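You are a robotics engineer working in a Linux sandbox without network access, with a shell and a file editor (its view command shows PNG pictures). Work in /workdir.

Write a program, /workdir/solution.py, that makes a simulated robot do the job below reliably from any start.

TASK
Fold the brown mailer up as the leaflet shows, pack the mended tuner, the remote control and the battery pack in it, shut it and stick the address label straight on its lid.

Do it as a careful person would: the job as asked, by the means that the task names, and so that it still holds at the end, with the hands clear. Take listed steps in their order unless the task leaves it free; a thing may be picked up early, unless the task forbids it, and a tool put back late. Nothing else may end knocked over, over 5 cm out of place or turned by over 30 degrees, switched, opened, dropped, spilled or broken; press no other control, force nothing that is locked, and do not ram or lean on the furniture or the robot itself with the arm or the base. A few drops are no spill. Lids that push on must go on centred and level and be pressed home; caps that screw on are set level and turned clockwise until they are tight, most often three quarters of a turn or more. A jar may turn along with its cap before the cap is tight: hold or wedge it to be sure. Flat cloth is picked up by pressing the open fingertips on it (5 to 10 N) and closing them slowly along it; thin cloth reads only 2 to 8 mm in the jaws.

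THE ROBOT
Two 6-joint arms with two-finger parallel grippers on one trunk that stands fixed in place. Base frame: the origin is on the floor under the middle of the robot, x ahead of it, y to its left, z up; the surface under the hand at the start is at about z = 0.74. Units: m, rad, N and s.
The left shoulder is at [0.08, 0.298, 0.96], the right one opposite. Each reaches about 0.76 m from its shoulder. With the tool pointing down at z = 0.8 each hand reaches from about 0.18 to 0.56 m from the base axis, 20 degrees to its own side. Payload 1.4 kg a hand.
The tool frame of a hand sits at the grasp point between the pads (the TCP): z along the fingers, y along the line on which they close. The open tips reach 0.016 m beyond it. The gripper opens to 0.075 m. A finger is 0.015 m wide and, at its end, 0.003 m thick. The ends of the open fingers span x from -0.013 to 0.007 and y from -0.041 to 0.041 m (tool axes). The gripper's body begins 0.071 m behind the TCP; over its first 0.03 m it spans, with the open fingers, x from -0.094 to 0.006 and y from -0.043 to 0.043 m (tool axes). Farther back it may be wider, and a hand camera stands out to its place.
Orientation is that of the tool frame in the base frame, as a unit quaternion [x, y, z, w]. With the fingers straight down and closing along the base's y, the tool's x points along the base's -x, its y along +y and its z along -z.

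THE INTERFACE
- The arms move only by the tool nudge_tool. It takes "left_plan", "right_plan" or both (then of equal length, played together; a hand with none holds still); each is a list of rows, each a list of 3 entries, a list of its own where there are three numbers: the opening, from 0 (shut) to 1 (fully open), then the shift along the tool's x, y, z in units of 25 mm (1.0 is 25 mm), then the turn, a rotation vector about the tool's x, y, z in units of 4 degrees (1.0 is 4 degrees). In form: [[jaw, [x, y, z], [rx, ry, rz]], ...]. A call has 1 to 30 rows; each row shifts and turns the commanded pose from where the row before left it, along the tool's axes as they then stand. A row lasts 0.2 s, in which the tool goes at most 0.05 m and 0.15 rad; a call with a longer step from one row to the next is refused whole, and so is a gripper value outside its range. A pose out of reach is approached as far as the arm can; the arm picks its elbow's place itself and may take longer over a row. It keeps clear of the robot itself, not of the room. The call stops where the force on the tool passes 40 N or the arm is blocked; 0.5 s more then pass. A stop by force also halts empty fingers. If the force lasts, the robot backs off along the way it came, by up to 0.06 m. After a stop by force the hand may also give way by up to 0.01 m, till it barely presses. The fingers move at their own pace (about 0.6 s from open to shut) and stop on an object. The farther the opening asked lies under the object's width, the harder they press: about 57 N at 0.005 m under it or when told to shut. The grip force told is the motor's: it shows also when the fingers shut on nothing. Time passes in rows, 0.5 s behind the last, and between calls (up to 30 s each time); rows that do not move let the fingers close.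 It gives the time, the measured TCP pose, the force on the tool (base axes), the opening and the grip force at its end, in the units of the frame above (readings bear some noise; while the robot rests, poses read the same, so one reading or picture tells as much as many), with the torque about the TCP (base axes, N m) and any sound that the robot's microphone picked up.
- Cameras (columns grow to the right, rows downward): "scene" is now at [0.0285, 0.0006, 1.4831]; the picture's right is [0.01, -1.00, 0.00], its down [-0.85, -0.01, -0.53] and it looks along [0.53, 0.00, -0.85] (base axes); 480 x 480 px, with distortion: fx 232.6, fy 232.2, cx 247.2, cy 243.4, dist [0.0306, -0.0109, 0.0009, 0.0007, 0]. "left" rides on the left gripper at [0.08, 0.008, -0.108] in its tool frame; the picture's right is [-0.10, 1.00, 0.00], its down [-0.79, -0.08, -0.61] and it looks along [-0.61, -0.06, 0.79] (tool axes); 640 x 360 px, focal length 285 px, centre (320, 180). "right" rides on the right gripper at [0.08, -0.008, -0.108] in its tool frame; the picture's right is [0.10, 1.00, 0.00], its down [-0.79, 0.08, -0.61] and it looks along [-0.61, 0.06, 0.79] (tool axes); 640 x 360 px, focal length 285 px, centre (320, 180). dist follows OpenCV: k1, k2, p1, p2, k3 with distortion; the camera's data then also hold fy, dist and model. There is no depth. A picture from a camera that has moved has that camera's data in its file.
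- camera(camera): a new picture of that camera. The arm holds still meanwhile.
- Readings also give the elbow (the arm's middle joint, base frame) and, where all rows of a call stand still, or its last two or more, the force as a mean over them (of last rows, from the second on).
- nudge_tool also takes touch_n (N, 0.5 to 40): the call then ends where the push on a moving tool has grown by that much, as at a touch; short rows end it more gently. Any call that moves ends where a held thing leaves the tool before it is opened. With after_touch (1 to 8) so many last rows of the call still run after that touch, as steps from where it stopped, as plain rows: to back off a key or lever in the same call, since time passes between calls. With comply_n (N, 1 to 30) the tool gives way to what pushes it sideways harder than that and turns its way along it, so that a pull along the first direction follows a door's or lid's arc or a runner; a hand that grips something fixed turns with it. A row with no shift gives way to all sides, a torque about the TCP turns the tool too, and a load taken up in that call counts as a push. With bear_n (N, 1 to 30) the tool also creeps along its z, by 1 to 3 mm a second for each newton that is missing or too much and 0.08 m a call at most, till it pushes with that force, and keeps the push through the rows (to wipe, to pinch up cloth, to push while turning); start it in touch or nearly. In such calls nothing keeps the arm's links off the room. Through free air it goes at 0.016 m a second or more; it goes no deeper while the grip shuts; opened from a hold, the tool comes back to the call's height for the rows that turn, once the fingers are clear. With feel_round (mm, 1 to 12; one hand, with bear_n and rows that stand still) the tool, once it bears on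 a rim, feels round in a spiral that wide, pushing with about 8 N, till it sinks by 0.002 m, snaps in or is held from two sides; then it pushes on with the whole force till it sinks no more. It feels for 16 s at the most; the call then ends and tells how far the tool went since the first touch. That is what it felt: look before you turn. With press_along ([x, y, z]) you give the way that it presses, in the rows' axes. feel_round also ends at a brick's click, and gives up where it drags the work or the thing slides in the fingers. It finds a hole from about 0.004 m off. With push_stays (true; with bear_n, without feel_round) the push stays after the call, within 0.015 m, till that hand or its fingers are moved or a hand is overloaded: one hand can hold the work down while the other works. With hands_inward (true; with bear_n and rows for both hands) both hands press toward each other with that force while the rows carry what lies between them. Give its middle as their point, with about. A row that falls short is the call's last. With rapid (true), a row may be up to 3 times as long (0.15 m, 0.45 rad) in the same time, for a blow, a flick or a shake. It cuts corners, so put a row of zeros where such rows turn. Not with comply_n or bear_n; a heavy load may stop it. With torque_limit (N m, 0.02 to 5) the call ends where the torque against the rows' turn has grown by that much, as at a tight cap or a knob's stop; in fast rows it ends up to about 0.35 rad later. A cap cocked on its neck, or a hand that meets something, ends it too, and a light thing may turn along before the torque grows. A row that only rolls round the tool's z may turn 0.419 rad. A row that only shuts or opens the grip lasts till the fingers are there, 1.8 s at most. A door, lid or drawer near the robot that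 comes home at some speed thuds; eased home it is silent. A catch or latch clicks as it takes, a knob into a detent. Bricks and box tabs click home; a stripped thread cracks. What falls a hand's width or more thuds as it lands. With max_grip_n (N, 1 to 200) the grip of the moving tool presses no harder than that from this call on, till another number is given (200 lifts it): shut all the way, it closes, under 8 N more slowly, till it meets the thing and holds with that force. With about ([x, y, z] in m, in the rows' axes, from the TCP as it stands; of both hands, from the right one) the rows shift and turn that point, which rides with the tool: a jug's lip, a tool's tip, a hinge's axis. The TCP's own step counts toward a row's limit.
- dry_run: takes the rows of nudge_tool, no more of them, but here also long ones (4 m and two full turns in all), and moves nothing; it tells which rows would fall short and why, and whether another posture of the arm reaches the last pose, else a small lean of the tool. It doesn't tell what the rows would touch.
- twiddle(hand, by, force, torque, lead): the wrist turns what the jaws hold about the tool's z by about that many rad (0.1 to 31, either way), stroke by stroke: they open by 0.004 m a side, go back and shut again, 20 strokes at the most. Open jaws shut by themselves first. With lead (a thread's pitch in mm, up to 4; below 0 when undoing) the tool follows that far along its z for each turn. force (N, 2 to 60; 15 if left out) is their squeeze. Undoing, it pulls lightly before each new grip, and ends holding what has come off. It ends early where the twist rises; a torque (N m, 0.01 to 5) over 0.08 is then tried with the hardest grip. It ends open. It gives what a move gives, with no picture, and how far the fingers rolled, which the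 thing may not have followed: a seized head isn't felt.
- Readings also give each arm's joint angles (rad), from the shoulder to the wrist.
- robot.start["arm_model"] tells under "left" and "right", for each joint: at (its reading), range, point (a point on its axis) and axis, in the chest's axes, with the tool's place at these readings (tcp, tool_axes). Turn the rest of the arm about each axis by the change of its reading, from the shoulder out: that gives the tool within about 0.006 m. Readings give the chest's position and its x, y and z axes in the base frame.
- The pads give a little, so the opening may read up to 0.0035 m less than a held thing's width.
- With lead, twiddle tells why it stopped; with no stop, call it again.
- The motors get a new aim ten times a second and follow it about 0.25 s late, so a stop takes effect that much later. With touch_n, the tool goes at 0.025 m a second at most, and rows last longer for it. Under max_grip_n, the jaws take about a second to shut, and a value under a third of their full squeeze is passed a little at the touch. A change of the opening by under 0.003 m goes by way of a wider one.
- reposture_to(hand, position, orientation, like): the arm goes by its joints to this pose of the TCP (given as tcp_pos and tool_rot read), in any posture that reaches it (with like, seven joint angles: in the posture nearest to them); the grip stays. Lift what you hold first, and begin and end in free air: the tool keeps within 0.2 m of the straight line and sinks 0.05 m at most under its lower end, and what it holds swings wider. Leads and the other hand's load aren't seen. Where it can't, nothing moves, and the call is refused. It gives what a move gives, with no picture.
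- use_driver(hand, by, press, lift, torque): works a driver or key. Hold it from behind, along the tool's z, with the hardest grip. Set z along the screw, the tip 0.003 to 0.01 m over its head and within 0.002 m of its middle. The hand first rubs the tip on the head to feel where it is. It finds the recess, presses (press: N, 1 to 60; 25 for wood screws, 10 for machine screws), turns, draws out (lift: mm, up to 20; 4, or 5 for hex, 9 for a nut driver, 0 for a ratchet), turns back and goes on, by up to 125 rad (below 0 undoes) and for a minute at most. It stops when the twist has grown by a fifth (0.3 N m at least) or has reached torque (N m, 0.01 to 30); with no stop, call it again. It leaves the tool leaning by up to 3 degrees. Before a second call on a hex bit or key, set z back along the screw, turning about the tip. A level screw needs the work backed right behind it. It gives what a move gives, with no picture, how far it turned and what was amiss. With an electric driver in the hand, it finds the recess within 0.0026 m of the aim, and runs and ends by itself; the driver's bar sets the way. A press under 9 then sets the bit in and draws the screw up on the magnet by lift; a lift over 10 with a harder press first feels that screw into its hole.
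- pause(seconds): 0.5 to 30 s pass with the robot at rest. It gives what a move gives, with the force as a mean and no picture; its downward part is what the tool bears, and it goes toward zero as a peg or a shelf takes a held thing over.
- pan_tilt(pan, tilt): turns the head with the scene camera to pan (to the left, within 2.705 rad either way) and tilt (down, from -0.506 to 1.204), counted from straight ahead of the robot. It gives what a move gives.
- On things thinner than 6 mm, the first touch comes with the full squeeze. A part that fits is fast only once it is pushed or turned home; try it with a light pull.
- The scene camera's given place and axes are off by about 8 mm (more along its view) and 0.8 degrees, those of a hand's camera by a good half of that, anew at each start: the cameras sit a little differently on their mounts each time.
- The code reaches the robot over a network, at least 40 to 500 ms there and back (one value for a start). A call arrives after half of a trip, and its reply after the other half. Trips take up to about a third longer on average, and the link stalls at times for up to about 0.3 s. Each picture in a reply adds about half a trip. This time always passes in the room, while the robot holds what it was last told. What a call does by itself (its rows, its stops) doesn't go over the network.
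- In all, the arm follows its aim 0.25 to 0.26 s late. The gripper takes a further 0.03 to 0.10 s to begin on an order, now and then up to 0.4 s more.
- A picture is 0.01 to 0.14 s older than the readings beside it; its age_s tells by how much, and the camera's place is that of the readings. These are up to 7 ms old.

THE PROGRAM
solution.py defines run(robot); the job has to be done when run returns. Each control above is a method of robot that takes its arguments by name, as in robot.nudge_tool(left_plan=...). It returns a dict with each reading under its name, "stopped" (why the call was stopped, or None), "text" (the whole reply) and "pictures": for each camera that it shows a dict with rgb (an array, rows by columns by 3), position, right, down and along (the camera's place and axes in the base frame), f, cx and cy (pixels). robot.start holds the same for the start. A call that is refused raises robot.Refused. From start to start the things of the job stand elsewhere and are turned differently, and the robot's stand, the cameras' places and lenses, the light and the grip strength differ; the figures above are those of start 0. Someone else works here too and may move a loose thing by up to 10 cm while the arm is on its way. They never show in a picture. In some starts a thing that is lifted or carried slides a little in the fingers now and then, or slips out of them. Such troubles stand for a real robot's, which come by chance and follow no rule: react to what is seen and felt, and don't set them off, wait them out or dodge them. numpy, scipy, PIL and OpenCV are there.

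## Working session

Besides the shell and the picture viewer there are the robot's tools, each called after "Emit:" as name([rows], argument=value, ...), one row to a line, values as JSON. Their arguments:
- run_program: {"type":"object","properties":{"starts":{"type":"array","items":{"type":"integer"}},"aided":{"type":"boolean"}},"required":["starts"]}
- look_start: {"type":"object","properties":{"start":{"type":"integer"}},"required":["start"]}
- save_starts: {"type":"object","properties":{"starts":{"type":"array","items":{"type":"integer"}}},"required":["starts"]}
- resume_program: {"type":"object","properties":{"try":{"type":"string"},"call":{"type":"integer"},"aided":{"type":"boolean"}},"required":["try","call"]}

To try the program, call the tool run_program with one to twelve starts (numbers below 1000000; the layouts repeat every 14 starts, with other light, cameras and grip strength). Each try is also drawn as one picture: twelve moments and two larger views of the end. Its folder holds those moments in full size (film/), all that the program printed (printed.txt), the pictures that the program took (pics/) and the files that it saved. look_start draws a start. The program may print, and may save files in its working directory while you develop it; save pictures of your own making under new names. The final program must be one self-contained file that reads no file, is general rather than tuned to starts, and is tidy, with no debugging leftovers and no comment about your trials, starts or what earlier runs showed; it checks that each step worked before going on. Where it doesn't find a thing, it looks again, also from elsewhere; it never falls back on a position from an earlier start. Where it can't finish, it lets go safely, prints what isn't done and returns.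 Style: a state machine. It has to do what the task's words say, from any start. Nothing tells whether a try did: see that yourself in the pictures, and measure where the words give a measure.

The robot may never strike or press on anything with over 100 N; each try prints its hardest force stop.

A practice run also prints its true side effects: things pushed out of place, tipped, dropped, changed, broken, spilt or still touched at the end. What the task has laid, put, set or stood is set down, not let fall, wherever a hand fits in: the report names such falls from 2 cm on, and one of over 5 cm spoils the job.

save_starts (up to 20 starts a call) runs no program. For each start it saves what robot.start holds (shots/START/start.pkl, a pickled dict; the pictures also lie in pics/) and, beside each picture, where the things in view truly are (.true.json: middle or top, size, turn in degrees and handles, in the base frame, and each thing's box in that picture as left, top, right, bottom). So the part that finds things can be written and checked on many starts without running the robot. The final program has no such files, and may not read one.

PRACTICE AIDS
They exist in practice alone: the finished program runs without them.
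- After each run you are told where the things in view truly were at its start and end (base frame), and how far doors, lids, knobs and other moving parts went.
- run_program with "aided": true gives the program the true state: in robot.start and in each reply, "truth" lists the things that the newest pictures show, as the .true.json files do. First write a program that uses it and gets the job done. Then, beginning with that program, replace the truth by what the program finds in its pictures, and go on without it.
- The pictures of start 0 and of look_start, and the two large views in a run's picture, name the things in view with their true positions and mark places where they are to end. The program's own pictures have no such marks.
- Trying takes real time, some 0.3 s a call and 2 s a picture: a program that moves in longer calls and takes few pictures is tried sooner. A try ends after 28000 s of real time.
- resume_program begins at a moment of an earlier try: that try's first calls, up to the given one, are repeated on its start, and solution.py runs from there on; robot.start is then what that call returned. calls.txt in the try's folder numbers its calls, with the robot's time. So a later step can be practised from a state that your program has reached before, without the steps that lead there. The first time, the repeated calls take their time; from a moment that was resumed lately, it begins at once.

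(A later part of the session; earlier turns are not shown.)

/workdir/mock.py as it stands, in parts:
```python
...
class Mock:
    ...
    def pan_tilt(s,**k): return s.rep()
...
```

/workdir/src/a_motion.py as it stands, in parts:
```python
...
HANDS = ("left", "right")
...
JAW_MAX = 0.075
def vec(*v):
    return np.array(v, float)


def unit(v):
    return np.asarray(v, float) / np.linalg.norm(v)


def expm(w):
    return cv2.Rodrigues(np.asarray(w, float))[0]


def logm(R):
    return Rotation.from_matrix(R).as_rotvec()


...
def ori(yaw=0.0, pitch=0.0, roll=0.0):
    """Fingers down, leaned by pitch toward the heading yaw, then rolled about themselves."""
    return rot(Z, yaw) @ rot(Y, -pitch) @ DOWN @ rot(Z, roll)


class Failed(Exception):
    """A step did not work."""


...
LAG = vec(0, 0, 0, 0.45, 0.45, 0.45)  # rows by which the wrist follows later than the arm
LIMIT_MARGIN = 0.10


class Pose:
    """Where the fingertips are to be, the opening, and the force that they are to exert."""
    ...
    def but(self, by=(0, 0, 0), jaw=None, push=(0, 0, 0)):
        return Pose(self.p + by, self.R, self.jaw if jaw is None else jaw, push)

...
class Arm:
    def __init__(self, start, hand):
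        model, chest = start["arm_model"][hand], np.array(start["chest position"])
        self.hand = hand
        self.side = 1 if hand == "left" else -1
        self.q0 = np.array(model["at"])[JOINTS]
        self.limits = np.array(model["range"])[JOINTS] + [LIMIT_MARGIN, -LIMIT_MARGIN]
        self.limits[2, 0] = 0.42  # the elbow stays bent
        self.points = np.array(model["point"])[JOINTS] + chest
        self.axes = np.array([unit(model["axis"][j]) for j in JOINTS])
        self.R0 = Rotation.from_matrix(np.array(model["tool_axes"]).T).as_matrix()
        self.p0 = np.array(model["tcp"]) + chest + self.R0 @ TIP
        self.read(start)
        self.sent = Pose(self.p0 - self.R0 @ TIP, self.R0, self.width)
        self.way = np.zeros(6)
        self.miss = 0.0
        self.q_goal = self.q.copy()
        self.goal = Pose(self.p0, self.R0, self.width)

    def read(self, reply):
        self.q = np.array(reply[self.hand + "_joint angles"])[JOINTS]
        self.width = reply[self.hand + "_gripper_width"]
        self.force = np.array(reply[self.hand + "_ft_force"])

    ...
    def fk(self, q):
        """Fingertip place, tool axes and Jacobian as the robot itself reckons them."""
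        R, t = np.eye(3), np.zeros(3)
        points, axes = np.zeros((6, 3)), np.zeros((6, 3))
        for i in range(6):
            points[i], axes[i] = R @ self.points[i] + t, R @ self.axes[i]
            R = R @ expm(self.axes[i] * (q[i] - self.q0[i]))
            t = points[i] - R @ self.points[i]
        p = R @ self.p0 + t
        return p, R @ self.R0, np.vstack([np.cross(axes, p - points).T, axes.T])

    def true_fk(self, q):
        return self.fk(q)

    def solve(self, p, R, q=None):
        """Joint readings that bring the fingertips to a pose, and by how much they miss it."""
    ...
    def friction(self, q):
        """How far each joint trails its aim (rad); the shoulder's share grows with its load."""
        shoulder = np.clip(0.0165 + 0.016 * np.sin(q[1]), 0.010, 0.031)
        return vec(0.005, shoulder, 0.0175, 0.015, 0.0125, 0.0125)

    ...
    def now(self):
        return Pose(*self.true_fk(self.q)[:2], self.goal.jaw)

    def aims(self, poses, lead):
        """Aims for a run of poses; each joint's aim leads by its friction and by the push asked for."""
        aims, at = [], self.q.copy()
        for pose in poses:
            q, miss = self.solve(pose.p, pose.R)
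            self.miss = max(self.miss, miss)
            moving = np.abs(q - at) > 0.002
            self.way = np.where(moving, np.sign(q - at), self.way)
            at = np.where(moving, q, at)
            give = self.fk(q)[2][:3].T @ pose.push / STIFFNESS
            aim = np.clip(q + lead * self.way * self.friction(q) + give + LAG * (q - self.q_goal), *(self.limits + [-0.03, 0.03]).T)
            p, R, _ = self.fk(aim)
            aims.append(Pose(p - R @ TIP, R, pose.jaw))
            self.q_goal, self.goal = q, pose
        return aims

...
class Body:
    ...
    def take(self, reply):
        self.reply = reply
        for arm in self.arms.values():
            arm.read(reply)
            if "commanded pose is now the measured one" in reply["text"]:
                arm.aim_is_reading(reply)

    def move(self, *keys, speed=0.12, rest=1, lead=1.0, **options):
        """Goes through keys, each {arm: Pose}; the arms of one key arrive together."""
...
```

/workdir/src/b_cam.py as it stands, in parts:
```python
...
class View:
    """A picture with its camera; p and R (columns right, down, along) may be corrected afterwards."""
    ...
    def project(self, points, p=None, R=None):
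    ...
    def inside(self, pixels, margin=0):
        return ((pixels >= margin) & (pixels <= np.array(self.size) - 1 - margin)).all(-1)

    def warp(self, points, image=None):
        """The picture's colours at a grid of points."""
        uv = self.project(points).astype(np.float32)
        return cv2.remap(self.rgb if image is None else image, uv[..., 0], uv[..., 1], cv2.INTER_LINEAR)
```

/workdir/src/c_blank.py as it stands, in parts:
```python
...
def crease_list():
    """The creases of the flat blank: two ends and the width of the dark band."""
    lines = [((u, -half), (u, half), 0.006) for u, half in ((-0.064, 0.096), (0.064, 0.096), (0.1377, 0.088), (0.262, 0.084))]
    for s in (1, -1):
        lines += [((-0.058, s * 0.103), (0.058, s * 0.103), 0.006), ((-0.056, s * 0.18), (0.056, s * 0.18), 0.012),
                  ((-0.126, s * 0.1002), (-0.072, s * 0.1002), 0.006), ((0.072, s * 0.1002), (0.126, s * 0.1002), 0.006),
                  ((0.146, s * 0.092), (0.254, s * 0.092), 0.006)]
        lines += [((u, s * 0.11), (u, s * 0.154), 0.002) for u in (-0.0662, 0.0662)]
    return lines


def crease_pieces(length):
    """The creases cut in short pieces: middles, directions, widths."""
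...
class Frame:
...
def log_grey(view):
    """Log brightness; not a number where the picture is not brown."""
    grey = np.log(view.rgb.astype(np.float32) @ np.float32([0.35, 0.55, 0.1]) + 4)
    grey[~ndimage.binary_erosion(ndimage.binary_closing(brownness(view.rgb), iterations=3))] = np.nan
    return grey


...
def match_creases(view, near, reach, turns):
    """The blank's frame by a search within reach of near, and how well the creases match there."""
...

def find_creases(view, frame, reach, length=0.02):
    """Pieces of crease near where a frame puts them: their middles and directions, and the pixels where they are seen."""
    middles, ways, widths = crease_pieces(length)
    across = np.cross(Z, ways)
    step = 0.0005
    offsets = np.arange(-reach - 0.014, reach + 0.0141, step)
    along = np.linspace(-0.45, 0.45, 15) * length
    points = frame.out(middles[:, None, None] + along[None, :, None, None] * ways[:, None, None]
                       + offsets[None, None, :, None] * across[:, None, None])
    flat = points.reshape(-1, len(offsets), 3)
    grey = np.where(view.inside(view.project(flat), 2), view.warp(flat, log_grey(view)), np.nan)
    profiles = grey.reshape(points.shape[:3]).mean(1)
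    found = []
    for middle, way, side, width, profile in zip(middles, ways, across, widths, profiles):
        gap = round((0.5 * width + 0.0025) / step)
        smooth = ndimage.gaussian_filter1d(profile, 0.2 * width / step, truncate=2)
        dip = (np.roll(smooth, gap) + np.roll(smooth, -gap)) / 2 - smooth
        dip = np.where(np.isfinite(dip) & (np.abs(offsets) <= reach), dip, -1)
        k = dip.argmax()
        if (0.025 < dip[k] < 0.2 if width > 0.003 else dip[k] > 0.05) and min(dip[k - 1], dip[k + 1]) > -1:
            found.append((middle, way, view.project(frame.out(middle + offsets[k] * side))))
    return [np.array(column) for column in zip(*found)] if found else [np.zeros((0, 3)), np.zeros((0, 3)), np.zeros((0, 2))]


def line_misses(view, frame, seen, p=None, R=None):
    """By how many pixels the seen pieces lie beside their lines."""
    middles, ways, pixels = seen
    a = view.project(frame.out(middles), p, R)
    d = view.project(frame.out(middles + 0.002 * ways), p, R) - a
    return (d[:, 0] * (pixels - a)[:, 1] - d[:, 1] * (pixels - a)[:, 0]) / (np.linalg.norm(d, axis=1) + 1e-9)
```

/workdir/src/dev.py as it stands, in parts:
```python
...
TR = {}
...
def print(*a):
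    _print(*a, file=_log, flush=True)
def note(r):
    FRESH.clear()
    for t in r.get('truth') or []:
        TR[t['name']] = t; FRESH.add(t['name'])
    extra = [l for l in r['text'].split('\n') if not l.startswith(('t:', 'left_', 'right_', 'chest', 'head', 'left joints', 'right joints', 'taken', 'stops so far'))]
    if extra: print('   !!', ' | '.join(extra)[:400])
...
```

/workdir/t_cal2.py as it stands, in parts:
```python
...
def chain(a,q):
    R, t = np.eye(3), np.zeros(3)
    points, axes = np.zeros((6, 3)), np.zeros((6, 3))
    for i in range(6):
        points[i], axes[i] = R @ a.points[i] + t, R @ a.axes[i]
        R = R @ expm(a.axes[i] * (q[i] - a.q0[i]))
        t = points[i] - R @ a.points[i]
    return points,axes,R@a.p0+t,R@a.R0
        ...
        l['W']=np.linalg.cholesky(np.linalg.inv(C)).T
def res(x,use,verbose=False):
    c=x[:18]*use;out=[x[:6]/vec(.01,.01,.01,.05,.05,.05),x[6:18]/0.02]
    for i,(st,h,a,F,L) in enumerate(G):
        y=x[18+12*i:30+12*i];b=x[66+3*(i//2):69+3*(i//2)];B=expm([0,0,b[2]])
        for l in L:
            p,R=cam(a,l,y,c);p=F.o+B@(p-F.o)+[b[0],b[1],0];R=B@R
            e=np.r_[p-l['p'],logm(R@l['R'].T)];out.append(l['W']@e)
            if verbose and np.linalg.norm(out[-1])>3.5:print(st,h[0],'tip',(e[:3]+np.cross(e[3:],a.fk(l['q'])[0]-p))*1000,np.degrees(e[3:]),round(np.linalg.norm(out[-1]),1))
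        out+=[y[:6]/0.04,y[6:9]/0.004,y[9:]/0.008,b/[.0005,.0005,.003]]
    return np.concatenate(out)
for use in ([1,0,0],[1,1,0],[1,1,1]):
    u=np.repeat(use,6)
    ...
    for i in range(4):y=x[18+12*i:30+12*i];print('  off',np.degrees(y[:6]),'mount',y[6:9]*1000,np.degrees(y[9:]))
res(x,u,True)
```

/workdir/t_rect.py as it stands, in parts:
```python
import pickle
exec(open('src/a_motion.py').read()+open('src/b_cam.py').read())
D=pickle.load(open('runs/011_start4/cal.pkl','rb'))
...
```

View /workdir/v/a.png

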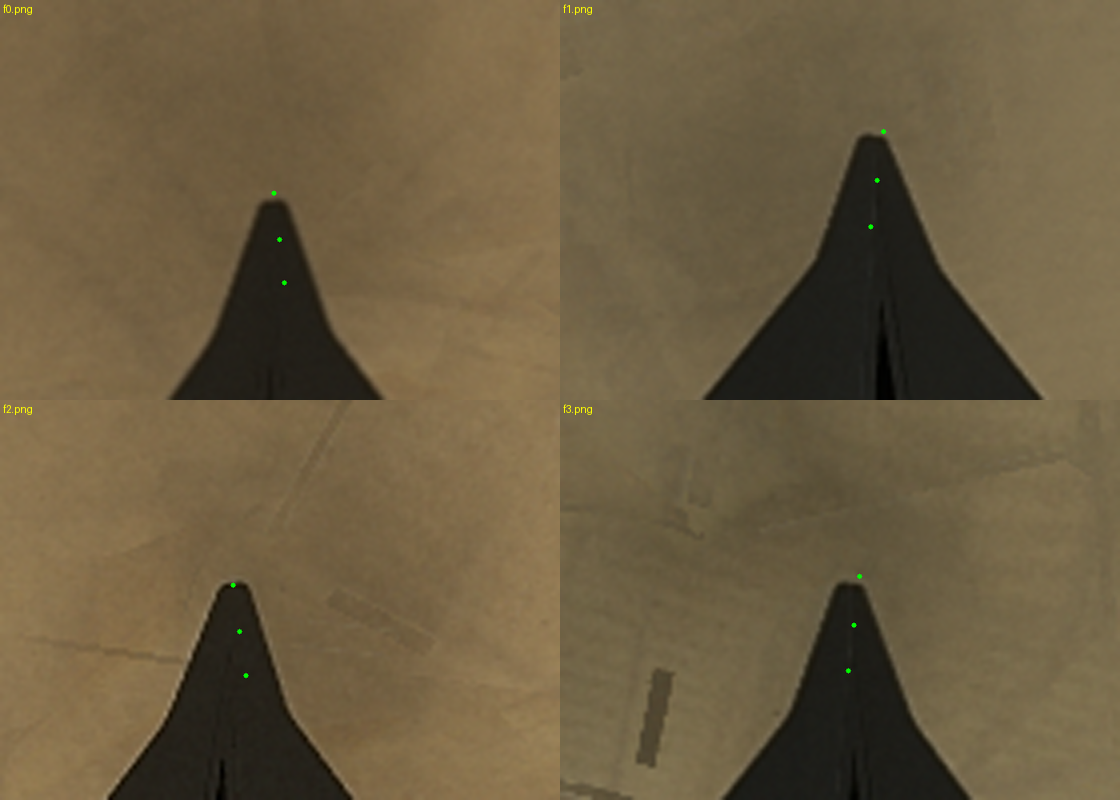

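```bash
cd /workdir && python3 - <<'E'
s=open('src/a_motion.py').read()
s=s.replace("LIMIT_MARGIN = 0.10\n","""PLAY = np.radians([0.22, 0.09, 0.0, 0.04, 0.09, 0.08])  # by which a link trails its motor
SAG = np.radians([0.0, 0.5, -0.3, 3.8, 0.0, 0.0])  # first guess of link angle minus motor reading
LIMIT_MARGIN = 0.10
""")
s=s.replace("""        self.miss = 0.0
        self.q_goal = self.q.copy()
        self.goal = Pose(self.p0, self.R0, self.width)
""","""        self.offset, self.mount = SAG.copy(), np.zeros(6)
        self.miss = 0.0
        self.q_goal = self.q.copy()
        self.goal = Pose(*self.true_fk(self.q)[:2], self.width)
""")
s=s.replace("""        return self.fk(q)

""","""        return self.fk(q + self.offset)

""")
s=s.replace("return vec(0.005, shoulder, 0.0175, 0.015, 0.0125, 0.0125)","return vec(0.005, shoulder, 0.0175, 0.015, 0.0125, 0.0125) + PLAY")
s=s.replace("""        return Pose(*self.true_fk(self.q)[:2], self.goal.jaw)""","""        return Pose(*self.true_fk(self.q - PLAY * self.way)[:2], self.goal.jaw)""")
s=s.replace("aims, at = [], self.q.copy()","aims, at = [], self.q - PLAY * self.way")
open('src/a_motion.py','w').write(s)

s=open('src/c_blank.py').read()
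s=s.replace("""        lines += [((u, s * 0.11), (u, s * 0.154), 0.002) for u in (-0.0662, 0.0662)]
""","""        for t in (1, -1):
            lines += [((t * 0.0662, s * 0.11), (t * 0.0662, s * 0.154), 0.002), ((t * 0.022, s * 0.0968), (t * 0.045, s * 0.0968), 0.0045)]
""")
s=s.replace("The creases of the flat blank:","The creases, cuts and slots of the flat blank:")
a=s.index("def find_creases");b=s.index("def line_misses")
s=s[:a]+'''def find_creases(view, frame, reach, length=0.02):
    """Pieces of crease near where a frame puts them: their middles and directions, and the pixels where they are seen."""
    middles, ways, widths = crease_pieces(length)
    across = np.abs(np.cross(Z, ways))
    step = 0.0005
    offsets = np.arange(-reach - 0.024, reach + 0.0241, step)
    along = np.linspace(-0.45, 0.45, 15) * length
    points = frame.out(middles[:, None, None] + along[None, :, None, None] * ways[:, None, None]
                       + offsets[None, None, :, None] * across[:, None, None])
    flat = points.reshape(-1, len(offsets), 3)
    grey = np.where(view.inside(view.project(flat), 2), view.warp(flat, log_grey(view)), np.nan)
    dips = []
    for width, profile in zip(widths, grey.reshape(points.shape[:3]).mean(1)):
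        gap = round((0.5 * width + 0.002) / step)
        smooth = ndimage.gaussian_filter1d(profile, 0.2 * width / step, truncate=2)
        before, after = np.roll(smooth, gap) - smooth, np.roll(smooth, -gap) - smooth
        dip = np.nan_to_num((before + after) / 2 - 0.25 * np.maximum(np.abs(before - after) - 0.1, 0), nan=-1)
        dips.append(dip / 0.06 * (dip < 0.25) if width > 0.005 else dip / 0.1)
    dips = np.array(dips)
    guess = np.zeros(len(dips))
    if reach > 0.004:
        votes = np.clip(dips - 0.2, 0, np.where(widths > 0.005, 1, 2)[:, None])
        for axis in (0, 1):
            group = across[:, axis] > 0.5
            guess[group] = best_shear(votes[group], middles[group], offsets, reach)
    near = np.where(np.abs(offsets - guess[:, None]) <= min(reach, 0.004), dips, -1)
    rows, k = np.arange(len(near)), near.argmax(1).clip(1, len(offsets) - 2)
    good = (near[rows, k] > 0.4) & (np.minimum(near[rows, k - 1], near[rows, k + 1]) > 0)
    return middles[good], ways[good], view.project(frame.out(middles + offsets[k, None] * across))[good]


def best_shear(votes, middles, offsets, reach):
    """The offsets, linear over the blank, that collect the most votes."""
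    step = offsets[1] - offsets[0]
    weight = votes.max(1) + 1e-6
    places = middles[:, :2] - np.average(middles[:, :2], 0, weight)
    slopes = np.linspace(-1, 1, 17) * min(0.08, 4 * reach)
    a, b, c = np.meshgrid(slopes, slopes, np.arange(-reach, reach, 2 * step), indexing="ij")
    trials = np.c_[a.ravel(), b.ravel()] @ places.T + c.reshape(-1, 1)
    index = np.rint((trials - offsets[0]) / step).astype(int).clip(0, len(offsets) - 1)
    return trials[votes[np.arange(len(votes)), index].sum(1).argmax()]


'''+s[b:]
s+='''

# ---------------------------------------------------------------- the arms' true geometry

class HandView(View):
    """A hand camera's picture, placed by the arm's corrected geometry."""

    def __init__(self, picture, arm):
        super().__init__(picture)
        p, R, _ = arm.fk(arm.q)
        self.arm, self.q, self.width = arm, arm.q - PLAY * arm.way, arm.width
        self.on_tool = R.T @ (self.p - p), R.T @ self.R
        self.p, self.R = self.placed(arm.offset, arm.mount)

    def mounted(self, mount):
        return self.on_tool[0] + mount[:3], expm(mount[3:]) @ self.on_tool[1]

    def placed(self, offset, mount):
        p, R, _ = self.arm.fk(self.q + offset)
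        place, axes = self.mounted(mount)
        return p + R @ place, R @ axes


def finger_corners(width):
    return np.array([[-0.0065, s * (width / 2 + 0.0012), 0.0] for s in (1, -1)])


def find_fingertips(views):
    """Pixels of the two fingers' far corners, from pictures with the same opening."""
    view = views[0]
    grey = np.percentile([v.rgb[..., 0] for v in views], 70, axis=0).astype(np.float32)
    found = []
    for x, y in view.project(finger_corners(view.width), *view.mounted(view.arm.mount)).astype(int):
        patch = cv2.resize(grey[y - 20:y + 20, x - 20:x + 20], None, fx=4, fy=4, interpolation=cv2.INTER_CUBIC)
        labels, _ = ndimage.label(patch < (np.percentile(patch, 2) + np.percentile(patch, 70)) / 2)
        rows, columns = np.nonzero(labels == np.bincount(labels[labels > 0]).argmax())
        top = rows < rows.min() + 6
        found.append((vec(columns[top].mean() + 0.5, rows.min()) / 4 - 0.5) + [x - 20, y - 20])
    return np.array(found)


def fit_arms(arms, views, frame, tips):
    """Fits joint offsets, camera mounts and the blank's frame to creases and fingertips seen; gives the frame and the misses."""
    spread = np.r_[np.radians([1.0, 1.0, 1.0, 2.0, 2.0, 3.0]), [0.004] * 3, [0.008] * 3]

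    def split(x):
        return Frame(frame.o + [x[0], x[1], 0], frame.yaw + np.degrees(x[2])), dict(zip(arms, x[3:].reshape(-1, 12)))

    def crease_misses(x):
        blank, own = split(x)
        return [line_misses(v, blank, v.seen, *v.placed(own[v.arm][:6], own[v.arm][6:])) for v in views]

    def misses(x):
        out = [np.concatenate(crease_misses(x)) * weights, x[:3] / [0.02, 0.02, 0.03]]
        for arm, own in split(x)[1].items():
            out.append((own - np.r_[SAG, np.zeros(6)]) / spread)
            if arm in tips:
                view = next(v for v in views if v.arm is arm)
                out.append(2 * (view.project(finger_corners(view.width), *view.mounted(own[6:])) - tips[arm]).ravel())
        return np.concatenate(out)

    x, weights = np.concatenate([np.zeros(3)] + [np.r_[arm.offset, arm.mount] for arm in arms]), 0.4
    for scale in (4.0, 2.0, 1.5):
        x = least_squares(misses, x, max_nfev=4).x
        weights = 0.4 / np.sqrt(1 + (np.concatenate(crease_misses(x)) / scale) ** 4)
    blank, own = split(x)
    for arm in arms:
        arm.offset, arm.mount = own[arm][:6], own[arm][6:]
        arm.goal = Pose(*arm.true_fk(arm.q_goal)[:2], arm.goal.jaw)
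    for view in views:
        view.p, view.R = view.placed(view.arm.offset, view.arm.mount)
    return blank, crease_misses(x)
'''
open('src/c_blank.py','w').write(s)
E
cat > t_cal.py <<'E'
import pickle,time
exec(''.join(open(f'src/{f}.py').read() for f in('a_motion','b_cam','c_blank')))
np.set_printoptions(precision=1,suppress=True,linewidth=200)
for st in (4,1):
 D=pickle.load(open(f'runs/011_start{st}/cal.pkl','rb'))
 for sel in (range(0,6),range(6,12)):
  arms={h:Arm(D['start'],h) for h in HANDS}
  F,sc=match_creases(View(D['scene'][1]),Frame([0.35,0,0.74],0),0.2,np.arange(-40,41,2))
  views=[];t0=time.time()
  for k in (0,14):
    for n,i in enumerate(sel):
        h,q,way,pic=D['shots'][k+i];a=arms[h];a.q,a.way=q,way
        v=HandView(pic,a);v.seen=find_creases(v,F,0.04 if n==0 else 0.02);views.append(v)
        F,m=fit_arms(list(arms.values()),views,F,{})
  for v in views:v.seen=find_creases(v,F,0.003)
  F,m=fit_arms(list(arms.values()),views,F,{})
  print(st,F.o*1000,F.yaw,D['end']['brown mailer']['centre'],time.time()-t0,[(len(e),round(float(np.median(abs(e))),1)) for e in m])
  for h,a in arms.items():print('   ',np.degrees(a.offset),a.mount[:3]*1000,np.array([min((a.true_fk(q)[0]+a.true_fk(q)[1][:,0]*d)[2] for d in(-.007,.007))*1000-743 for hh,q,f in D['touch'] if hh==h]))
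E
python3 t_cal.py
```

```text
4 [367.3 -65.  740. ] 12.550941581138796 [0.382, -0.06, 0.742] 8.154751539230347 [(61, 0.4), (47, 0.5), (56, 0.6), (50, 0.6), (62, 0.5), (62, 0.3), (43, 0.8), (57, 0.5), (38, 0.5), (45, 0.7), (20, 0.7), (57, 0.3)]
    [1.  0.  0.4 2.7 1.6 3.3] [ 3.2 -0.1  0.1] [-0.8 -1.7 -2.3 -1.  -1.1]
    [-0.7  0.5  0.2  3.9  0.5 -3.5] [-5.2 -2.8 -2.7] [-3.5 -2.8 -4.  -1.5 -2.7]
4 [364.7 -65.2 740. ] 12.308193284299216 [0.382, -0.06, 0.742] 8.136982679367065 [(29, 0.6), (43, 0.5), (33, 0.8), (50, 0.4), (36, 0.6), (36, 0.7), (43, 1.0), (47, 0.5), (48, 0.8), (48, 0.7), (47, 0.6), (43, 1.2)]
    [ 1.5 -0.2  1.1  2.   1.9  3.4] [ 2.3  0.7 -0.6] [-1.9 -2.5 -3.  -1.8 -2.1]
    [-0.9  0.6 -0.3  4.7 -0.3 -3.4] [-4.5 -1.4 -0.6] [-1.8 -1.3 -2.8 -0.2 -1.7]
1 [338.4  21.6 740. ] -20.565985985417537 [0.36, 0.023, 0.742] 9.152656316757202 [(54, 0.6), (45, 0.6), (41, 0.5), (49, 0.5), (37, 0.4), (41, 0.7), (46, 0.5), (59, 0.4), (53, 0.5), (49, 0.5), (29, 0.2), (45, 0.7)]
    [0.3 1.  0.7 3.  0.8 0.6] [ 0.8  2.9 -4.7] [-7.4 -8.4 -6.3 -9.3 -8.7]
    [-0.9  0.3  0.2  5.2 -1.5 -0.3] [-0.6 -0.7 -0.1] [-2.3 -2.  -2.5 -1.6 -3.4]
1 [339.1  20.6 740. ] -20.620583117475046 [0.36, 0.023, 0.742] 8.667365074157715 [(26, 0.8), (34, 0.7), (51, 0.5), (35, 0.6), (45, 0.6), (35, 0.5), (39, 0.6), (30, 0.8), (46, 0.6), (41, 0.7), (27, 0.8), (61, 0.5)]
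    [ 0.6  0.7 -0.4  4.9  0.6  0.7] [1.3 4.3 1.4] [ 0.  -3.8 -0.6 -1.5 -1.3]
    [-1.   0.9  0.2  5.  -1.2 -0.3] [-0.2 -0.7 -4.1] [-5.7 -6.3 -7.1 -4.7 -7.2]
```

```bash
cd /workdir && echo "print(x[66:]*1000)" >> t_cal2.py && sed -i "s/for use in (\[1,0,0\],\[1,1,0\],\[1,1,1\]):/for use in ([1,1,0],):/; s/^res(x,u,True)//" t_cal2.py && python3 t_cal2.py; python3 - <<'E'
import pickle,numpy as np
for st in(4,1):
    D=pickle.load(open(f'/workdir/runs/011_start{st}/cal.pkl','rb'))
    s=D['start'];print(s['chest position'],s['chest axes'])
    m=s['arm_model']['left'];print(np.array(m['point']).round(4).tolist(),np.array(m['axis']).round(3).tolist(),m['at'],m['tcp'],s['left_tcp_pos'])
E
```

```text
[1, 1, 0] cost 485.591211116266 318 
 flex [ 0.   -0.01  0.18  0.39  0.34 -0.53] way [-0.22 -0.09  0.02 -0.04 -0.09 -0.08] sgn [ 0.  0.  0. -0.  0.  0.]
  off [ 0.53 -0.31  0.29  2.05  1.76  3.18] mount [2.69 0.86 0.08] [ 0.2   0.16 -0.13]
  off [-0.57  1.23 -1.5   3.84  0.17 -3.63] mount [-7.22 -3.38 -3.09] [ 0.02 -0.14 -0.06]
  off [-0.18  1.1  -1.54  3.79  0.51 -0.16] mount [-0.54  4.59 -0.53] [-0.51  0.58 -0.12]
  off [-1.47  0.69 -1.71  5.49 -1.34 -0.6 ] mount [-3.31 -1.49  1.21] [-0.21  0.74  0.03]
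[10.88  0.86  0.76 13.63  0.46  5.96]
[0.0001, -0.0, 0.96] [[1.0, 0.0, 0.0], [0.0, 1.0, 0.0], [0.0, 0.0, 1.0]]
[[0.06, 0.3, -0.0409], [0.0763, 0.3116, 0.0], [0.0763, 0.3116, 0.0], [0.0955, 0.3252, 0.2629], [0.301, 0.4714, 0.2674], [0.3321, 0.4936, 0.1928], [0.2993, 0.4705, 0.1582]] [[0.0, 0.0, -1.0], [-0.58, 0.815, 0.0], [0.0, 0.0, 0.0], [-0.58, 0.815, 0.0], [-0.58, 0.815, 0.0], [0.815, 0.58, -0.018], [0.018, 0.005, 1.0]] [-0.61837, 0.08936, 0.0, 1.70379, 1.36589, 1.57708, -0.60755] [0.253, 0.4694, 0.028] [0.2531, 0.4693, 0.9881]
[0.0001, 0.0, 0.96] [[1.0, 0.0, 0.0], [0.0, 1.0, 0.0], [0.0, 0.0, 1.0]]
[[0.06, 0.3, -0.0409], [0.0791, 0.2942, 0.0], [0.0791, 0.2942, 0.0], [0.1408, 0.2757, 0.256], [0.382, 0.2033, 0.2414], [0.4201, 0.1918, 0.1676], [0.3824, 0.2031, 0.1321]] [[0.0, 0.0, -1.0], [0.288, 0.958, 0.0], [0.0, 0.0, 0.0], [0.288, 0.958, 0.0], [0.288, 0.958, 0.0], [0.958, -0.288, 0.004], [-0.004, 0.002, 1.0]] [0.29182, 0.24627, 0.0, 1.62263, 1.26851, 1.56957, 0.28187] [0.3389, 0.2032, 0.001] [0.3389, 0.203, 0.9609]
```

```bash
cd /workdir && python3 - <<'E'
s=open('t_cal2.py').read()
s=s[:s.index("def res(x,use")]
s+='''
import copy
def run(spec,verbose=False):
    # spec: name -> (size, prior, shared)
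    idx={};n=0
    for k,(sz,pr,sh) in spec.items():
        idx[k]=n;n+=sz*(1 if sh else 4)
    prior=np.concatenate([np.tile(np.broadcast_to(pr,sz),1 if sh else 4) for sz,pr,sh in spec.values()])
    def get(x,k,i,sz):
        if k not in spec:return np.zeros(sz)
        o=idx[k]+(0 if spec[k][2] else i*sz);return x[o:o+sz]
    def res(z,vb=False):
        x=z*prior;out=[z];E=[]
        for i,(st,h,a,F,L) in enumerate(G):
            off,mo,way,gain,flex,base,ll,sn,cs,tool=[get(x,k,i,sz) for k,sz in(('off',6),('mount',6),('way',6),('gain',6),('flex',6),('base',6),('len',4),('sin',6),('cos',6),('tool',6))]
            for l in L:
                q=l['q']+off+way*l['way']+gain*(l['q']-vec(0,.6,1.5,.8,1.57,0))+flex*l['g']+sn*np.sin(l['q'])+cs*np.cos(l['q'])
                P,A,p,R=chain(a,q)
                p=p+sum(ll[j]*unit(P[j+2]-P[j+1]) for j in range(4))
                p=p+R@tool[:3];R=R@expm(tool[3:])
                p,R=p+R@(l['mp']+mo[:3]),R@expm(mo[3:])@l['mR']
                B=expm(base[3:]*[a.side,1,a.side]);p=P[0]+B@(p-P[0])+base[:3]*[1,a.side,1];R=B@R
                e=np.r_[p-l['p'],logm(R@l['R'].T)];out.append(l['W']@e);E.append(e[:3]+np.cross(e[3:],a.fk(l['q'])[0]-p))
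        return np.array(E) if vb else np.concatenate(out)
    z=np.zeros(n)
    for it in range(2):
        r=res(z);J=np.array([(res(z+1e-3*e)-r)/1e-3 for e in np.eye(n)]).T
        z=z-np.linalg.lstsq(J,r,rcond=None)[0]
    x=z*prior
    print('==',list(spec),'cost',round((res(z)**2).sum()),'tip rms',res(z,True).std(0)*1000)
    for k,(sz,pr,sh) in spec.items():
        if k in('mount','way') and not verbose:continue
        v=x[idx[k]:idx[k]+sz*(1 if sh else 4)].reshape(-1,sz)
        print(k,(v*([1000]*3+[57.3]*3 if k in('mount','base','tool') else 1000 if k=='len' else 57.3)).round(1).tolist())
B0={'off':(6,0.05,0),'mount':(6,[.004]*3+[.008]*3,0),'way':(6,.01,1)}
if __name__=='__main__':
  run(B0)
  run(B0|{'gain':(6,.05,1)})
  run(B0|{'gain':(6,.05,0)})
  run(B0|{'base':(6,[.02]*3+[.03]*3,1)})
  run(B0|{'len':(4,.02,1)})
  run(B0|{'flex':(6,.02,1)})
'''
open('t_cal4.py','w').write(s)
E
time python3 t_cal4.py
```

```text
== ['off', 'mount', 'way'] cost 2866 tip rms [1.7  2.4  1.82]
off [[-0.5, 1.1, -1.2, 2.9, 1.8, 2.3], [-1.0, 3.2, -3.6, 4.6, 0.5, -4.0], [-1.1, 2.7, -3.2, 4.1, 0.6, -0.8], [-2.1, 2.6, -4.5, 7.1, -1.0, -1.6]]
== ['off', 'mount', 'way', 'gain'] cost 2158 tip rms [1.16 1.89 1.4 ]
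off [[0.3, 1.6, -1.1, 2.3, 1.9, 2.3], [-0.6, 3.5, -3.5, 4.2, 0.4, -4.2], [-0.7, 3.6, -3.6, 3.7, 0.6, -0.8], [-1.5, 2.9, -4.6, 6.9, -0.9, -1.6]]
gain [[-1.1, -0.8, 0.2, 0.1, 1.5, 0.0]]
== ['off', 'mount', 'way', 'gain'] cost 1908 tip rms [1.03 1.84 1.29]
off [[0.1, 1.2, -1.3, 3.0, 1.9, 2.4], [-0.4, 3.6, -3.5, 4.1, 0.4, -4.2], [-0.9, 3.4, -3.7, 3.9, 0.6, -0.9], [-1.4, 3.4, -4.7, 6.5, -0.8, -1.6]]
gain [[-0.7, 0.1, 0.5, 0.1, -0.0, 0.1], [-1.4, -0.8, 0.2, 0.3, 1.5, -0.1], [-0.7, -0.7, 0.1, -0.4, 2.6, 0.0], [-1.1, -1.6, 0.6, 0.9, 2.4, 0.1]]
== ['off', 'mount', 'way', 'base'] cost 733 tip rms [0.85 0.91 1.13]
off [[0.9, -0.1, 2.1, 2.0, 1.5, 3.5], [-0.1, 1.4, 0.0, 3.9, 0.1, -3.4], [-0.1, 1.8, -0.5, 4.1, 0.3, 0.1], [-1.1, 1.3, -1.0, 5.9, -1.5, -0.8]]
base [[15.7, -0.5, -4.4, -0.5, -0.9, 0.2]]
== ['off', 'mount', 'way', 'len'] cost 2181 tip rms [1.26 2.19 1.47]
off [[-0.5, -0.2, 0.9, 2.3, 1.9, 2.3], [-1.0, 1.7, -1.7, 4.4, 0.4, -4.0], [-1.1, 1.8, -1.8, 4.0, 0.5, -0.7], [-2.3, 1.2, -2.5, 6.6, -1.0, -1.7]]
len [[2.3, 5.4, -3.7, -4.2]]
== ['off', 'mount', 'way', 'flex'] cost 2387 tip rms [1.39 2.42 1.33]
off [[-0.5, 2.8, -2.8, 2.8, 1.7, 2.3], [-1.1, 4.6, -5.1, 4.7, 0.2, -4.2], [-1.2, 4.4, -5.1, 4.4, 0.3, -0.9], [-2.2, 4.2, -6.1, 7.2, -1.0, -1.7]]
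flex [[0.0, -0.2, 0.3, 0.1, -1.1, 0.0]]
real	0m11.689s
user	0m12.982s
sys	0m0.080s
```

```bash
cd /workdir && cat > t_scene.py <<'E'
import pickle,time,json
exec(''.join(open(f'src/{f}.py').read() for f in('a_motion','b_cam','c_blank')))
np.set_printoptions(precision=1,suppress=True,linewidth=200)
for n in range(14):
    s=pickle.load(open(f'shots/{n}/start.pkl','rb'));T={}
    for c in ['scene','left','right']:
        for t in json.load(open(f'shots/{n}/pics/000_{c}.true.json'))['things']: T[t['name']]=t
    t=T['brown mailer']
    f,sc=match_creases(View(s['pictures']['scene']),Frame([0.35,0,0.74],0),0.16,np.arange(-40,41,2))
    print(n,(f.o-t['centre'])[:2]*1000,f.yaw-t['yaw']-90,round(sc,2))
E
python3 t_scene.py; cat > /tmp/t.py <<'E'
exec(open('t_cal4.py').read().replace("__name__=='__main__'","0"))
run(B0|{'base':(6,[.02]*3+[.03]*3,0)})
run(B0|{'base':(6,[.02]*3+[.03]*3,1),'gain':(6,.05,1),'flex':(6,.02,1),'len':(4,.02,1)},True)
run(B0|{'base':(6,[.02]+[1e-5]*5,1),'flex':(6,.02,1)},True)
E
python3 /tmp/t.py
```

```text
0 [-4.7  6.5] 1.0 0.36
1 [-23.5  -7.4] 0.0 0.37
2 [-14.8   5.9] 0.0 0.39
3 [ 6.7 -1.6] -1.0 0.47
4 [ -3.  -10.8] 1.0 0.49
5 [ -0.7 -16. ] 1.0 0.33
6 [-4.6  5.4] 0.0 0.46
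7 [-5.9 -9.6] -1.0 0.39
8 [-13.2  -6.3] 1.0 0.36
9 [  1.  -22.9] -1.0 0.44
10 [-2. -1.] 0.0 0.55
11 [-1.7  7.4] 1.0 0.5
12 [-16.4  -0.7] -1.0 0.46
13 [ 6.4 -4.6] 0.0 0.39
== ['off', 'mount', 'way', 'base'] cost 519 tip rms [0.77 0.73 0.88]
off [[0.5, 0.5, 0.6, 2.2, 1.7, 3.4], [-0.2, 1.7, 0.2, 3.9, -0.2, -3.4], [-0.2, 1.5, -0.6, 4.3, -0.0, 0.2], [-0.7, 0.4, 0.1, 5.6, -1.1, -0.3]]
base [[11.1, 3.0, -1.9, -0.3, -0.5, -0.2], [16.7, -0.8, -5.0, -0.5, -1.4, 0.1], [15.6, -0.2, -5.2, -0.1, -1.0, 0.1], [20.8, -0.2, -5.8, -0.8, -0.4, 0.2]]
== ['off', 'mount', 'way', 'base', 'gain', 'flex', 'len'] cost 608 tip rms [0.77 0.8  1.07]
off [[0.8, 0.1, 2.2, 1.3, 1.4, 3.5], [-0.3, 1.7, 0.3, 3.3, -0.0, -3.5], [-0.2, 1.9, -0.2, 3.6, 0.4, 0.1], [-1.3, 1.6, -0.7, 5.2, -1.6, -0.8]]
mount [[2.7, 0.6, -0.4, 0.1, 0.2, -0.1], [-7.3, -2.7, -2.8, 0.0, 0.0, -0.0], [-0.5, 4.4, -0.4, -0.5, 0.4, -0.1], [-3.4, -1.9, 1.1, -0.2, 0.9, 0.0]]
way [[-0.2, -0.1, -0.0, -0.0, -0.1, -0.1]]
base [[18.8, -3.2, 0.1, -0.3, -0.8, 0.3]]
gain [[0.4, 0.6, -0.1, 0.1, 0.2, 0.0]]
flex [[-0.0, -0.1, 0.1, 0.7, 0.6, -0.2]]
len [[-2.1, -1.2, -0.8, 0.2]]
== ['off', 'mount', 'way', 'base', 'flex'] cost 771 tip rms [0.84 0.91 1.19]
off [[0.9, -1.6, 2.0, 1.5, 1.8, 3.6], [-0.2, -0.0, -0.1, 3.5, 0.1, -3.3], [-0.1, 0.3, -0.6, 3.7, 0.5, 0.2], [-1.2, -0.0, -1.0, 5.3, -1.4, -0.7]]
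mount [[2.5, 0.7, 0.2, 0.2, 0.2, -0.1], [-7.2, -2.7, -2.1, 0.1, -0.0, -0.1], [-0.2, 4.4, -0.3, -0.6, 0.4, -0.1], [-3.2, -1.6, 1.8, -0.2, 0.8, 0.0]]
way [[-0.2, -0.1, -0.0, -0.0, -0.1, -0.1]]
base [[16.4, -0.0, -0.0, 0.0, -0.0, 0.0]]
flex [[0.0, 0.0, 0.1, 0.4, 0.6, -1.0]]
```

```bash
cd /workdir && cat > /tmp/t.py <<'E'
s=open('t_cal4.py').read().replace("__name__=='__main__'","0")
s=s.replace("            for l in L:\n                q=l['q']+off+way","""            ref=get(x,'ref',i,6)+vec(0,0.5,1.5,1.0,1.57,0);ref[0]*=a.side*np.sign(-a.axes[0][2])
            base=base+np.r_[(a.fk(ref)[0]-a.fk(ref+off)[0])*[1,a.side,1],0,0,0]
            for l in L:
                q=l['q']+off+way""")
exec(s)
run(B0|{'ref':(6,.5,1)})
run(B0|{'ref':(6,.5,1),'flex':(6,.02,1)},True)
run(B0|{'ref':(6,.5,1),'flex':(6,.02,1),'base':(6,[.003]*3+[1e-5]*3,0)},True)
print([a.axes[0] for _,_,a,_,_ in G])
E
python3 /tmp/t.py
```

```text
== ['off', 'mount', 'way', 'ref'] cost 780 tip rms [0.8  0.84 1.07]
off [[0.7, -0.1, 1.0, 2.0, 1.8, 3.5], [-0.2, -0.0, 0.9, 3.5, 0.1, -2.3], [-0.2, 0.8, -0.3, 3.9, 0.4, 0.4], [-0.5, -0.2, 0.2, 5.2, -1.5, -1.0]]
ref [[-5.4, 6.9, -24.4, 30.3, 11.9, -6.5]]
== ['off', 'mount', 'way', 'ref', 'flex'] cost 707 tip rms [0.79 0.74 1.02]
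off [[0.8, -0.9, 0.4, 2.2, 1.8, 3.3], [-0.2, -0.8, 0.8, 3.4, 0.1, -2.5], [-0.3, -0.3, -0.6, 4.2, 0.6, 0.3], [-0.8, -1.1, -0.0, 5.3, -1.5, -1.0]]
mount [[2.3, 0.5, -1.3, 0.2, 0.3, -0.4], [-6.9, -4.1, -1.0, 0.1, -0.0, -0.8], [0.0, 5.4, 0.1, -0.5, 0.5, 0.2], [-2.3, 1.2, -1.0, -0.1, 0.7, 0.7]]
way [[-0.2, -0.1, -0.0, -0.0, -0.1, -0.1]]
ref [[-4.6, -9.5, 22.2, -20.9, -8.9, -11.7]]
flex [[-0.0, 0.0, 0.1, 0.4, 0.6, -0.8]]
== ['off', 'mount', 'way', 'ref', 'flex', 'base'] cost 591 tip rms [0.75 0.72 0.98]
off [[0.8, -1.3, 1.0, 2.2, 1.8, 3.5], [-0.2, -1.0, 0.9, 3.8, 0.1, -3.3], [-0.4, -0.6, -0.4, 4.6, 0.6, -0.1], [-0.7, -1.6, 0.7, 5.4, -1.5, -0.2]]
mount [[2.4, 0.9, -0.1, 0.2, 0.3, -0.1], [-7.0, -2.5, -1.6, 0.1, -0.0, -0.1], [-0.3, 4.5, -1.2, -0.4, 0.5, -0.1], [-2.1, -0.5, 0.2, -0.0, 0.7, 0.0]]
way [[-0.2, -0.1, -0.0, -0.0, -0.1, -0.1]]
ref [[-3.7, 3.5, 8.9, -19.2, -2.1, -3.0]]
flex [[0.0, 0.1, -0.0, 0.6, 0.5, -0.8]]
base [[-1.3, -1.1, 1.8, 0.0, -0.0, -0.0], [-2.4, 1.6, -0.1, 0.0, -0.0, 0.0], [-2.0, 1.5, -1.3, 0.0, -0.0, 0.0], [-1.6, -1.0, 1.5, -0.0, 0.0, -0.0]]
[array([ 0.,  0., -1.]), array([0., 0., 1.]), array([ 0.,  0., -1.]), array([0., 0., 1.])]
```

```bash
cd /workdir
python3 - <<'E'
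s=open('src/a_motion.py').read()
s=s.replace("""SAG = np.radians([0.0, 0.5, -0.3, 3.8, 0.0, 0.0])  # first guess of link angle minus motor reading
""","""# An arm's errors: link angles minus motor readings (6), shift of the tool (3), shift and turn of the camera's mount (6).
ERROR_GUESS = np.r_[np.radians([0.0, 0.0, 0.3, 3.5, 0.0, 0.0]), np.zeros(9)]
ERROR_SPREAD = np.r_[np.radians([0.7, 0.7, 0.7, 2.0, 2.0, 3.0]), [0.002] * 3, [0.004] * 3, [0.008] * 3]
MIDDLE_POSTURE = vec(0.0, 0.55, 1.5, 0.9, 1.57, 0.0)
""")
s=s.replace("        self.offset, self.mount = SAG.copy(), np.zeros(6)\n","        self.set_errors(ERROR_GUESS)\n")
s=s.replace("""    def true_fk(self, q):
        return self.fk(q + self.offset)
""","""    def set_errors(self, errors):
        self.errors, self.offset, self.mount = errors, errors[:6], errors[9:]
        self.shift = errors[6:9] + self.fk(MIDDLE_POSTURE)[0] - self.fk(MIDDLE_POSTURE + self.offset)[0]

    def true_fk(self, q):
        p, R, J = self.fk(q + self.offset)
        return p + self.shift, R, J
""")
s=s.replace("""            R = R @ expm(self.axes[i] * (q[i] - self.q0[i]))
            t = points[i] - R @ self.points[i]
        p = R @ self.p0 + t
        return p, R @ self.R0, np.vstack([np.cross(axes, p - points).T, axes.T])""","""            R = R @ expm(self.axes[i] * (q[i] - self.q0[i]))
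            t = points[i] - R @ self.points[i]
        p = R @ self.p0 + t
        a, r = axes.T, (p - points).T
        return p, R @ self.R0, np.concatenate([a[[1, 2, 0]] * r[[2, 0, 1]] - a[[2, 0, 1]] * r[[1, 2, 0]], a])""")
open('src/a_motion.py','w').write(s)
s=open('src/c_blank.py').read()
a=s.index("class HandView");b=s.index("def finger_corners")
s=s[:a]+'''class HandView(View):
    """A hand camera's picture, placed by the arm's corrected geometry."""

    def __init__(self, picture, arm):
        super().__init__(picture)
        p, R, _ = arm.fk(arm.q)
        self.arm, self.q, self.width = arm, arm.q - PLAY * arm.way, arm.width
        self.on_tool = R.T @ (self.p - p), R.T @ self.R
        self.place()

    def mounted(self):
        return self.on_tool[0] + self.arm.mount[:3], expm(self.arm.mount[3:]) @ self.on_tool[1]

    def place(self):
        p, R, _ = self.arm.true_fk(self.q)
        place, axes = self.mounted()
        self.p, self.R = p + R @ place, R @ axes


'''+s[b:]
s=s.replace("*view.mounted(view.arm.mount)","*view.mounted()")
a=s.index("def fit_arms")
s=s[:a]+'''def fit_arms(views, frame, tips):
    """Fits the arms' errors and the blank's frame to the creases and fingertips seen; gives the frame."""
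    first = {view.arm: view for view in views}

    def apply(x):
        for arm, errors in zip(first, x[3:].reshape(len(first), -1)):
            if not np.array_equal(errors, arm.errors):
                arm.set_errors(errors.copy())
                for view in views:
                    if view.arm is arm:
                        view.place()
        blank = Frame(frame.o + [x[0], x[1], 0], frame.yaw + np.degrees(x[2]))
        return blank, np.concatenate([line_misses(view, blank, view.seen) for view in views])

    def misses(x):
        out = [apply(x)[1] * weights, x[:3] / [0.03, 0.03, 0.05]]
        for arm, view in first.items():
            out.append((arm.errors - ERROR_GUESS) / ERROR_SPREAD)
            if arm in tips:
                out.append(2 * (view.project(finger_corners(view.width), *view.mounted()) - tips[arm]).ravel())
        return np.concatenate(out)

    x, weights = np.concatenate([np.zeros(3)] + [arm.errors for arm in first]), 0.4
    for scale in (20.0, 4.0, 2.0, 1.5, 1.5):
        x = newton_step(misses, x)
        blank, missed = apply(x)
        weights = 0.4 / np.sqrt(1 + (missed / scale) ** 4)
    for arm in first:
        arm.goal = Pose(*arm.true_fk(arm.q_goal)[:2], arm.goal.jaw)
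    return blank
'''
open('src/c_blank.py','w').write(s)
s=open('src/a_motion.py').read()
s=s.replace('''class Failed''','''def newton_step(misses, x, size=1e-5):
    """One Gauss-Newton step toward the least squares of misses(x)."""
    r = misses(x)
    J = np.array([misses(x + size * e) - r for e in np.eye(len(x))]).T / size
    return x - np.linalg.lstsq(J, r, rcond=None)[0]


class Failed''')
open('src/a_motion.py','w').write(s)
E
cat > src/d_job.py <<'E'


# ---------------------------------------------------------------- the job

TABLE = 0.74


class Job(Body):
    def __init__(self, robot):
        super().__init__(robot)
        self.box = None

    def parked(self, arm):
        return Pose([0.27, arm.side * 0.42, 0.95], ori(arm.side * 10), JAW_MAX)

    def look(self, arm=None):
        name = arm.hand if arm else "scene"
        picture = self.robot.camera(camera=name)["pictures"][name]
        return HandView(picture, arm) if arm else View(picture)

    def viewpoint(self, arm, target, R, distance):
        """The pose in which the hand's camera looks at a point from a distance."""
        camera, along = vec(0.08, 0.008 * arm.side, -0.124), unit([-0.61, -0.06 * arm.side, 0.79])
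        return Pose(target - R @ (camera + distance * along), R, JAW_MAX)

    def find_blank(self):
        self.take(self.robot.pan_tilt(pan=0.0, tilt=1.05))
        self.move({arm: self.parked(arm) for arm in self.arms.values()}, speed=0.2)
        self.box, score = match_creases(self.look(), Frame([0.35, 0, TABLE], 0), 0.2, np.arange(-50, 51, 2))

    def measure_arms(self):
        """Each hand's camera looks at the blank from several sides, which tells where the fingers truly are."""
        views, tips = [], {}
        for arm in self.arms.values():
            own = []
            for u, v, heading, pitch, roll, distance in ((0.0, 0.0, -30, -15, -10, 0.26), (0.01, 0.03, -70, 5, 20, 0.22),
                                                         (0.03, 0.0, -40, -10, 70, 0.22), (0.0, -0.06, -40, 20, 0, 0.21),
                                                         (0.13, 0.0, -10, 0, -20, 0.24), (0.02, 0.08, -10, -10, -40, 0.21)):
                R = ori(arm.side * heading, pitch, arm.side * roll)
                pose = self.viewpoint(arm, self.box.out([u, arm.side * v, 0]), R, distance)
                pose.p[0] += max(0.0, 0.2 - (pose.p + R @ vec(0.09, 0, -0.124))[0], 0.21 - (pose.p - 0.2 * R[:, 2])[0])
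                self.move({arm: pose}, speed=0.2, rest=2)
                view = self.look(arm)
                view.seen = find_creases(view, self.box, 0.02 if own else 0.045)
                own.append(view)
                self.box = fit_arms(own, self.box, {})
            tips[arm] = find_fingertips(own)
            self.box = fit_arms(own, self.box, tips)
            for view in own:
                view.seen = find_creases(view, self.box, 0.003)
            views += own
            self.move({arm: arm.goal.but(by=0.08 * Z)}, {arm: self.parked(arm)}, speed=0.2)
        self.box = fit_arms(views, self.box, tips)
        self.views, self.tips = views, tips
E
cat >> src/dev.py <<'E'
class Spy:
    def __init__(s, robot): s.r = robot; note(robot.start)
    def __getattr__(s, k): return getattr(s.r, k)
    def camera(s, camera):
        r = s.r.camera(camera=camera); note(r); return r
def cal_report(j):
    print('box', j.box.o, j.box.yaw, 'true', TR.get('brown mailer'))
    print([(len(v.seen[0]), round(float(np.median(abs(line_misses(v, j.box, v.seen)))), 1)) for v in j.views])
    for a in j.arms.values():
        v = next(v for v in j.views if v.arm is a)
        print(a.hand, np.degrees(a.offset).round(1), (a.errors[6:12] * 1000).round(1), (v.project(finger_corners(v.width), *v.mounted()) - j.tips[a]).ravel().round(1))
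def save_state(j, name='state'):
    d = {'arms': {h: {k: getattr(a, k) for k in ('q0', 'limits', 'points', 'axes', 'R0', 'p0', 'errors', 'way', 'q_goal')} | {'sent': vars(a.sent), 'goal': vars(a.goal)} for h, a in j.arms.items()}, 'box': (j.box.o, j.box.yaw), 't': j.reply['t'], 'TR': dict(TR)}
    pickle.dump(d, open(name + '.pkl', 'wb'))
E
cat > src/exp7.py <<'E'
def run(robot):
    import os
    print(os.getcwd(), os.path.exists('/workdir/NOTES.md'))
    j=Job(Spy(robot));j.find_blank();print('scene',j.box.o,j.box.yaw);j.measure_arms();cal_report(j);save_state(j);print('t',j.reply['t'])
    for A in (j.left,j.right):
        s=A.side
        for u,v,R in ((0,0.05,ori(-s*30)),(0.1,0,ori(-s*30,30,0)),(0,0.08,ori(-s*60,40,s*90))):
            p=j.box.out([u,s*v,0.003])
            j.move({A:Pose(p+0.03*Z,R)},speed=0.2)
            j.move({A:Pose(p-0.006*Z,R)},speed=0.02)
            n=A.now;print(A.hand,'touch',round(min((n.p+n.R@vec(dx,dy,0))[2] for dx in(-.0065,.0065) for dy in (-.002,.002))*1000-743,1),A.force)
            j.move({A:Pose(p+0.04*Z,R)})
        j.move({A:j.parked(A)},speed=0.2)
E
cat > build.sh <<'E'
cat src/a_motion.py src/b_cam.py src/c_blank.py src/d_job.py src/dev.py src/$1.py > solution.py
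E
bash build.sh exp7; cat > /tmp/t.py <<'E'
import pickle
exec(''.join(open(f'src/{f}.py').read() for f in('a_motion','b_cam','c_blank','d_job')))
import mock
np.set_printoptions(precision=2,suppress=True,linewidth=200)
find_creases=lambda *a:None;fit_arms=lambda v,f,t:f;find_fingertips=lambda v:None
for n in range(14):
    m=mock.Mock(n);j=Job(m);t=[t for t in m.truth if t['name']=='brown mailer'][0]
    j.move({arm: j.parked(arm) for arm in j.arms.values()}, speed=0.2)
    j.box=Frame([*t['centre'][:2],.74],t['yaw']+90);j.measure_arms()
    print(n,round(m.t),[round(a.miss,3) for a in j.arms.values()],np.array([v.arm.true_fk(v.q)[0][2]-.74 for v in j.views]).min().round(3))
E
PYTHONPATH=. python3 /tmp/t.py | sed 's/np.float64//g'
```

```text
Traceback (most recent call last):
  File "/tmp/t.py", line 2, in <module>
    exec(''.join(open(f'src/{f}.py').read() for f in('a_motion','b_cam','c_blank','d_job')))
    ~~~~^^^^^^^^^^^^^^^^^^^^^^^^^^^^^^^^^^^^^^^^^^^^^^^^^^^^^^^^^^^^^^^^^^^^^^^^^^^^^^^^^^^^
  File "<string>", line 2, in <module>
ModuleNotFoundError: No module named 'cv2'
```

```bash
cd /workdir && sed -i '1s/.*/import pickle,sys;sys.path.insert(0,".")/' /tmp/t.py && python3 /tmp/t.py | sed 's/np.float64//g'
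```

```text
0 52 [(0.0), (0.04)] 0.024
1 50 [(0.0), (0.0)] 0.024
2 52 [(0.014), (0.0)] 0.025
3 51 [(0.017), (0.0)] 0.024
4 49 [(0.009), (0.0)] 0.024
5 51 [(0.0), (0.016)] 0.024
6 50 [(0.0), (0.0)] 0.024
7 51 [(0.002), (0.0)] 0.024
8 50 [(0.0), (0.0)] 0.024
9 52 [(0.0), (0.034)] 0.024
10 50 [(0.0), (0.003)] 0.024
11 50 [(0.0), (0.0)] 0.024
12 50 [(0.0), (0.0)] 0.024
13 51 [(0.0), (0.0)] 0.024
```

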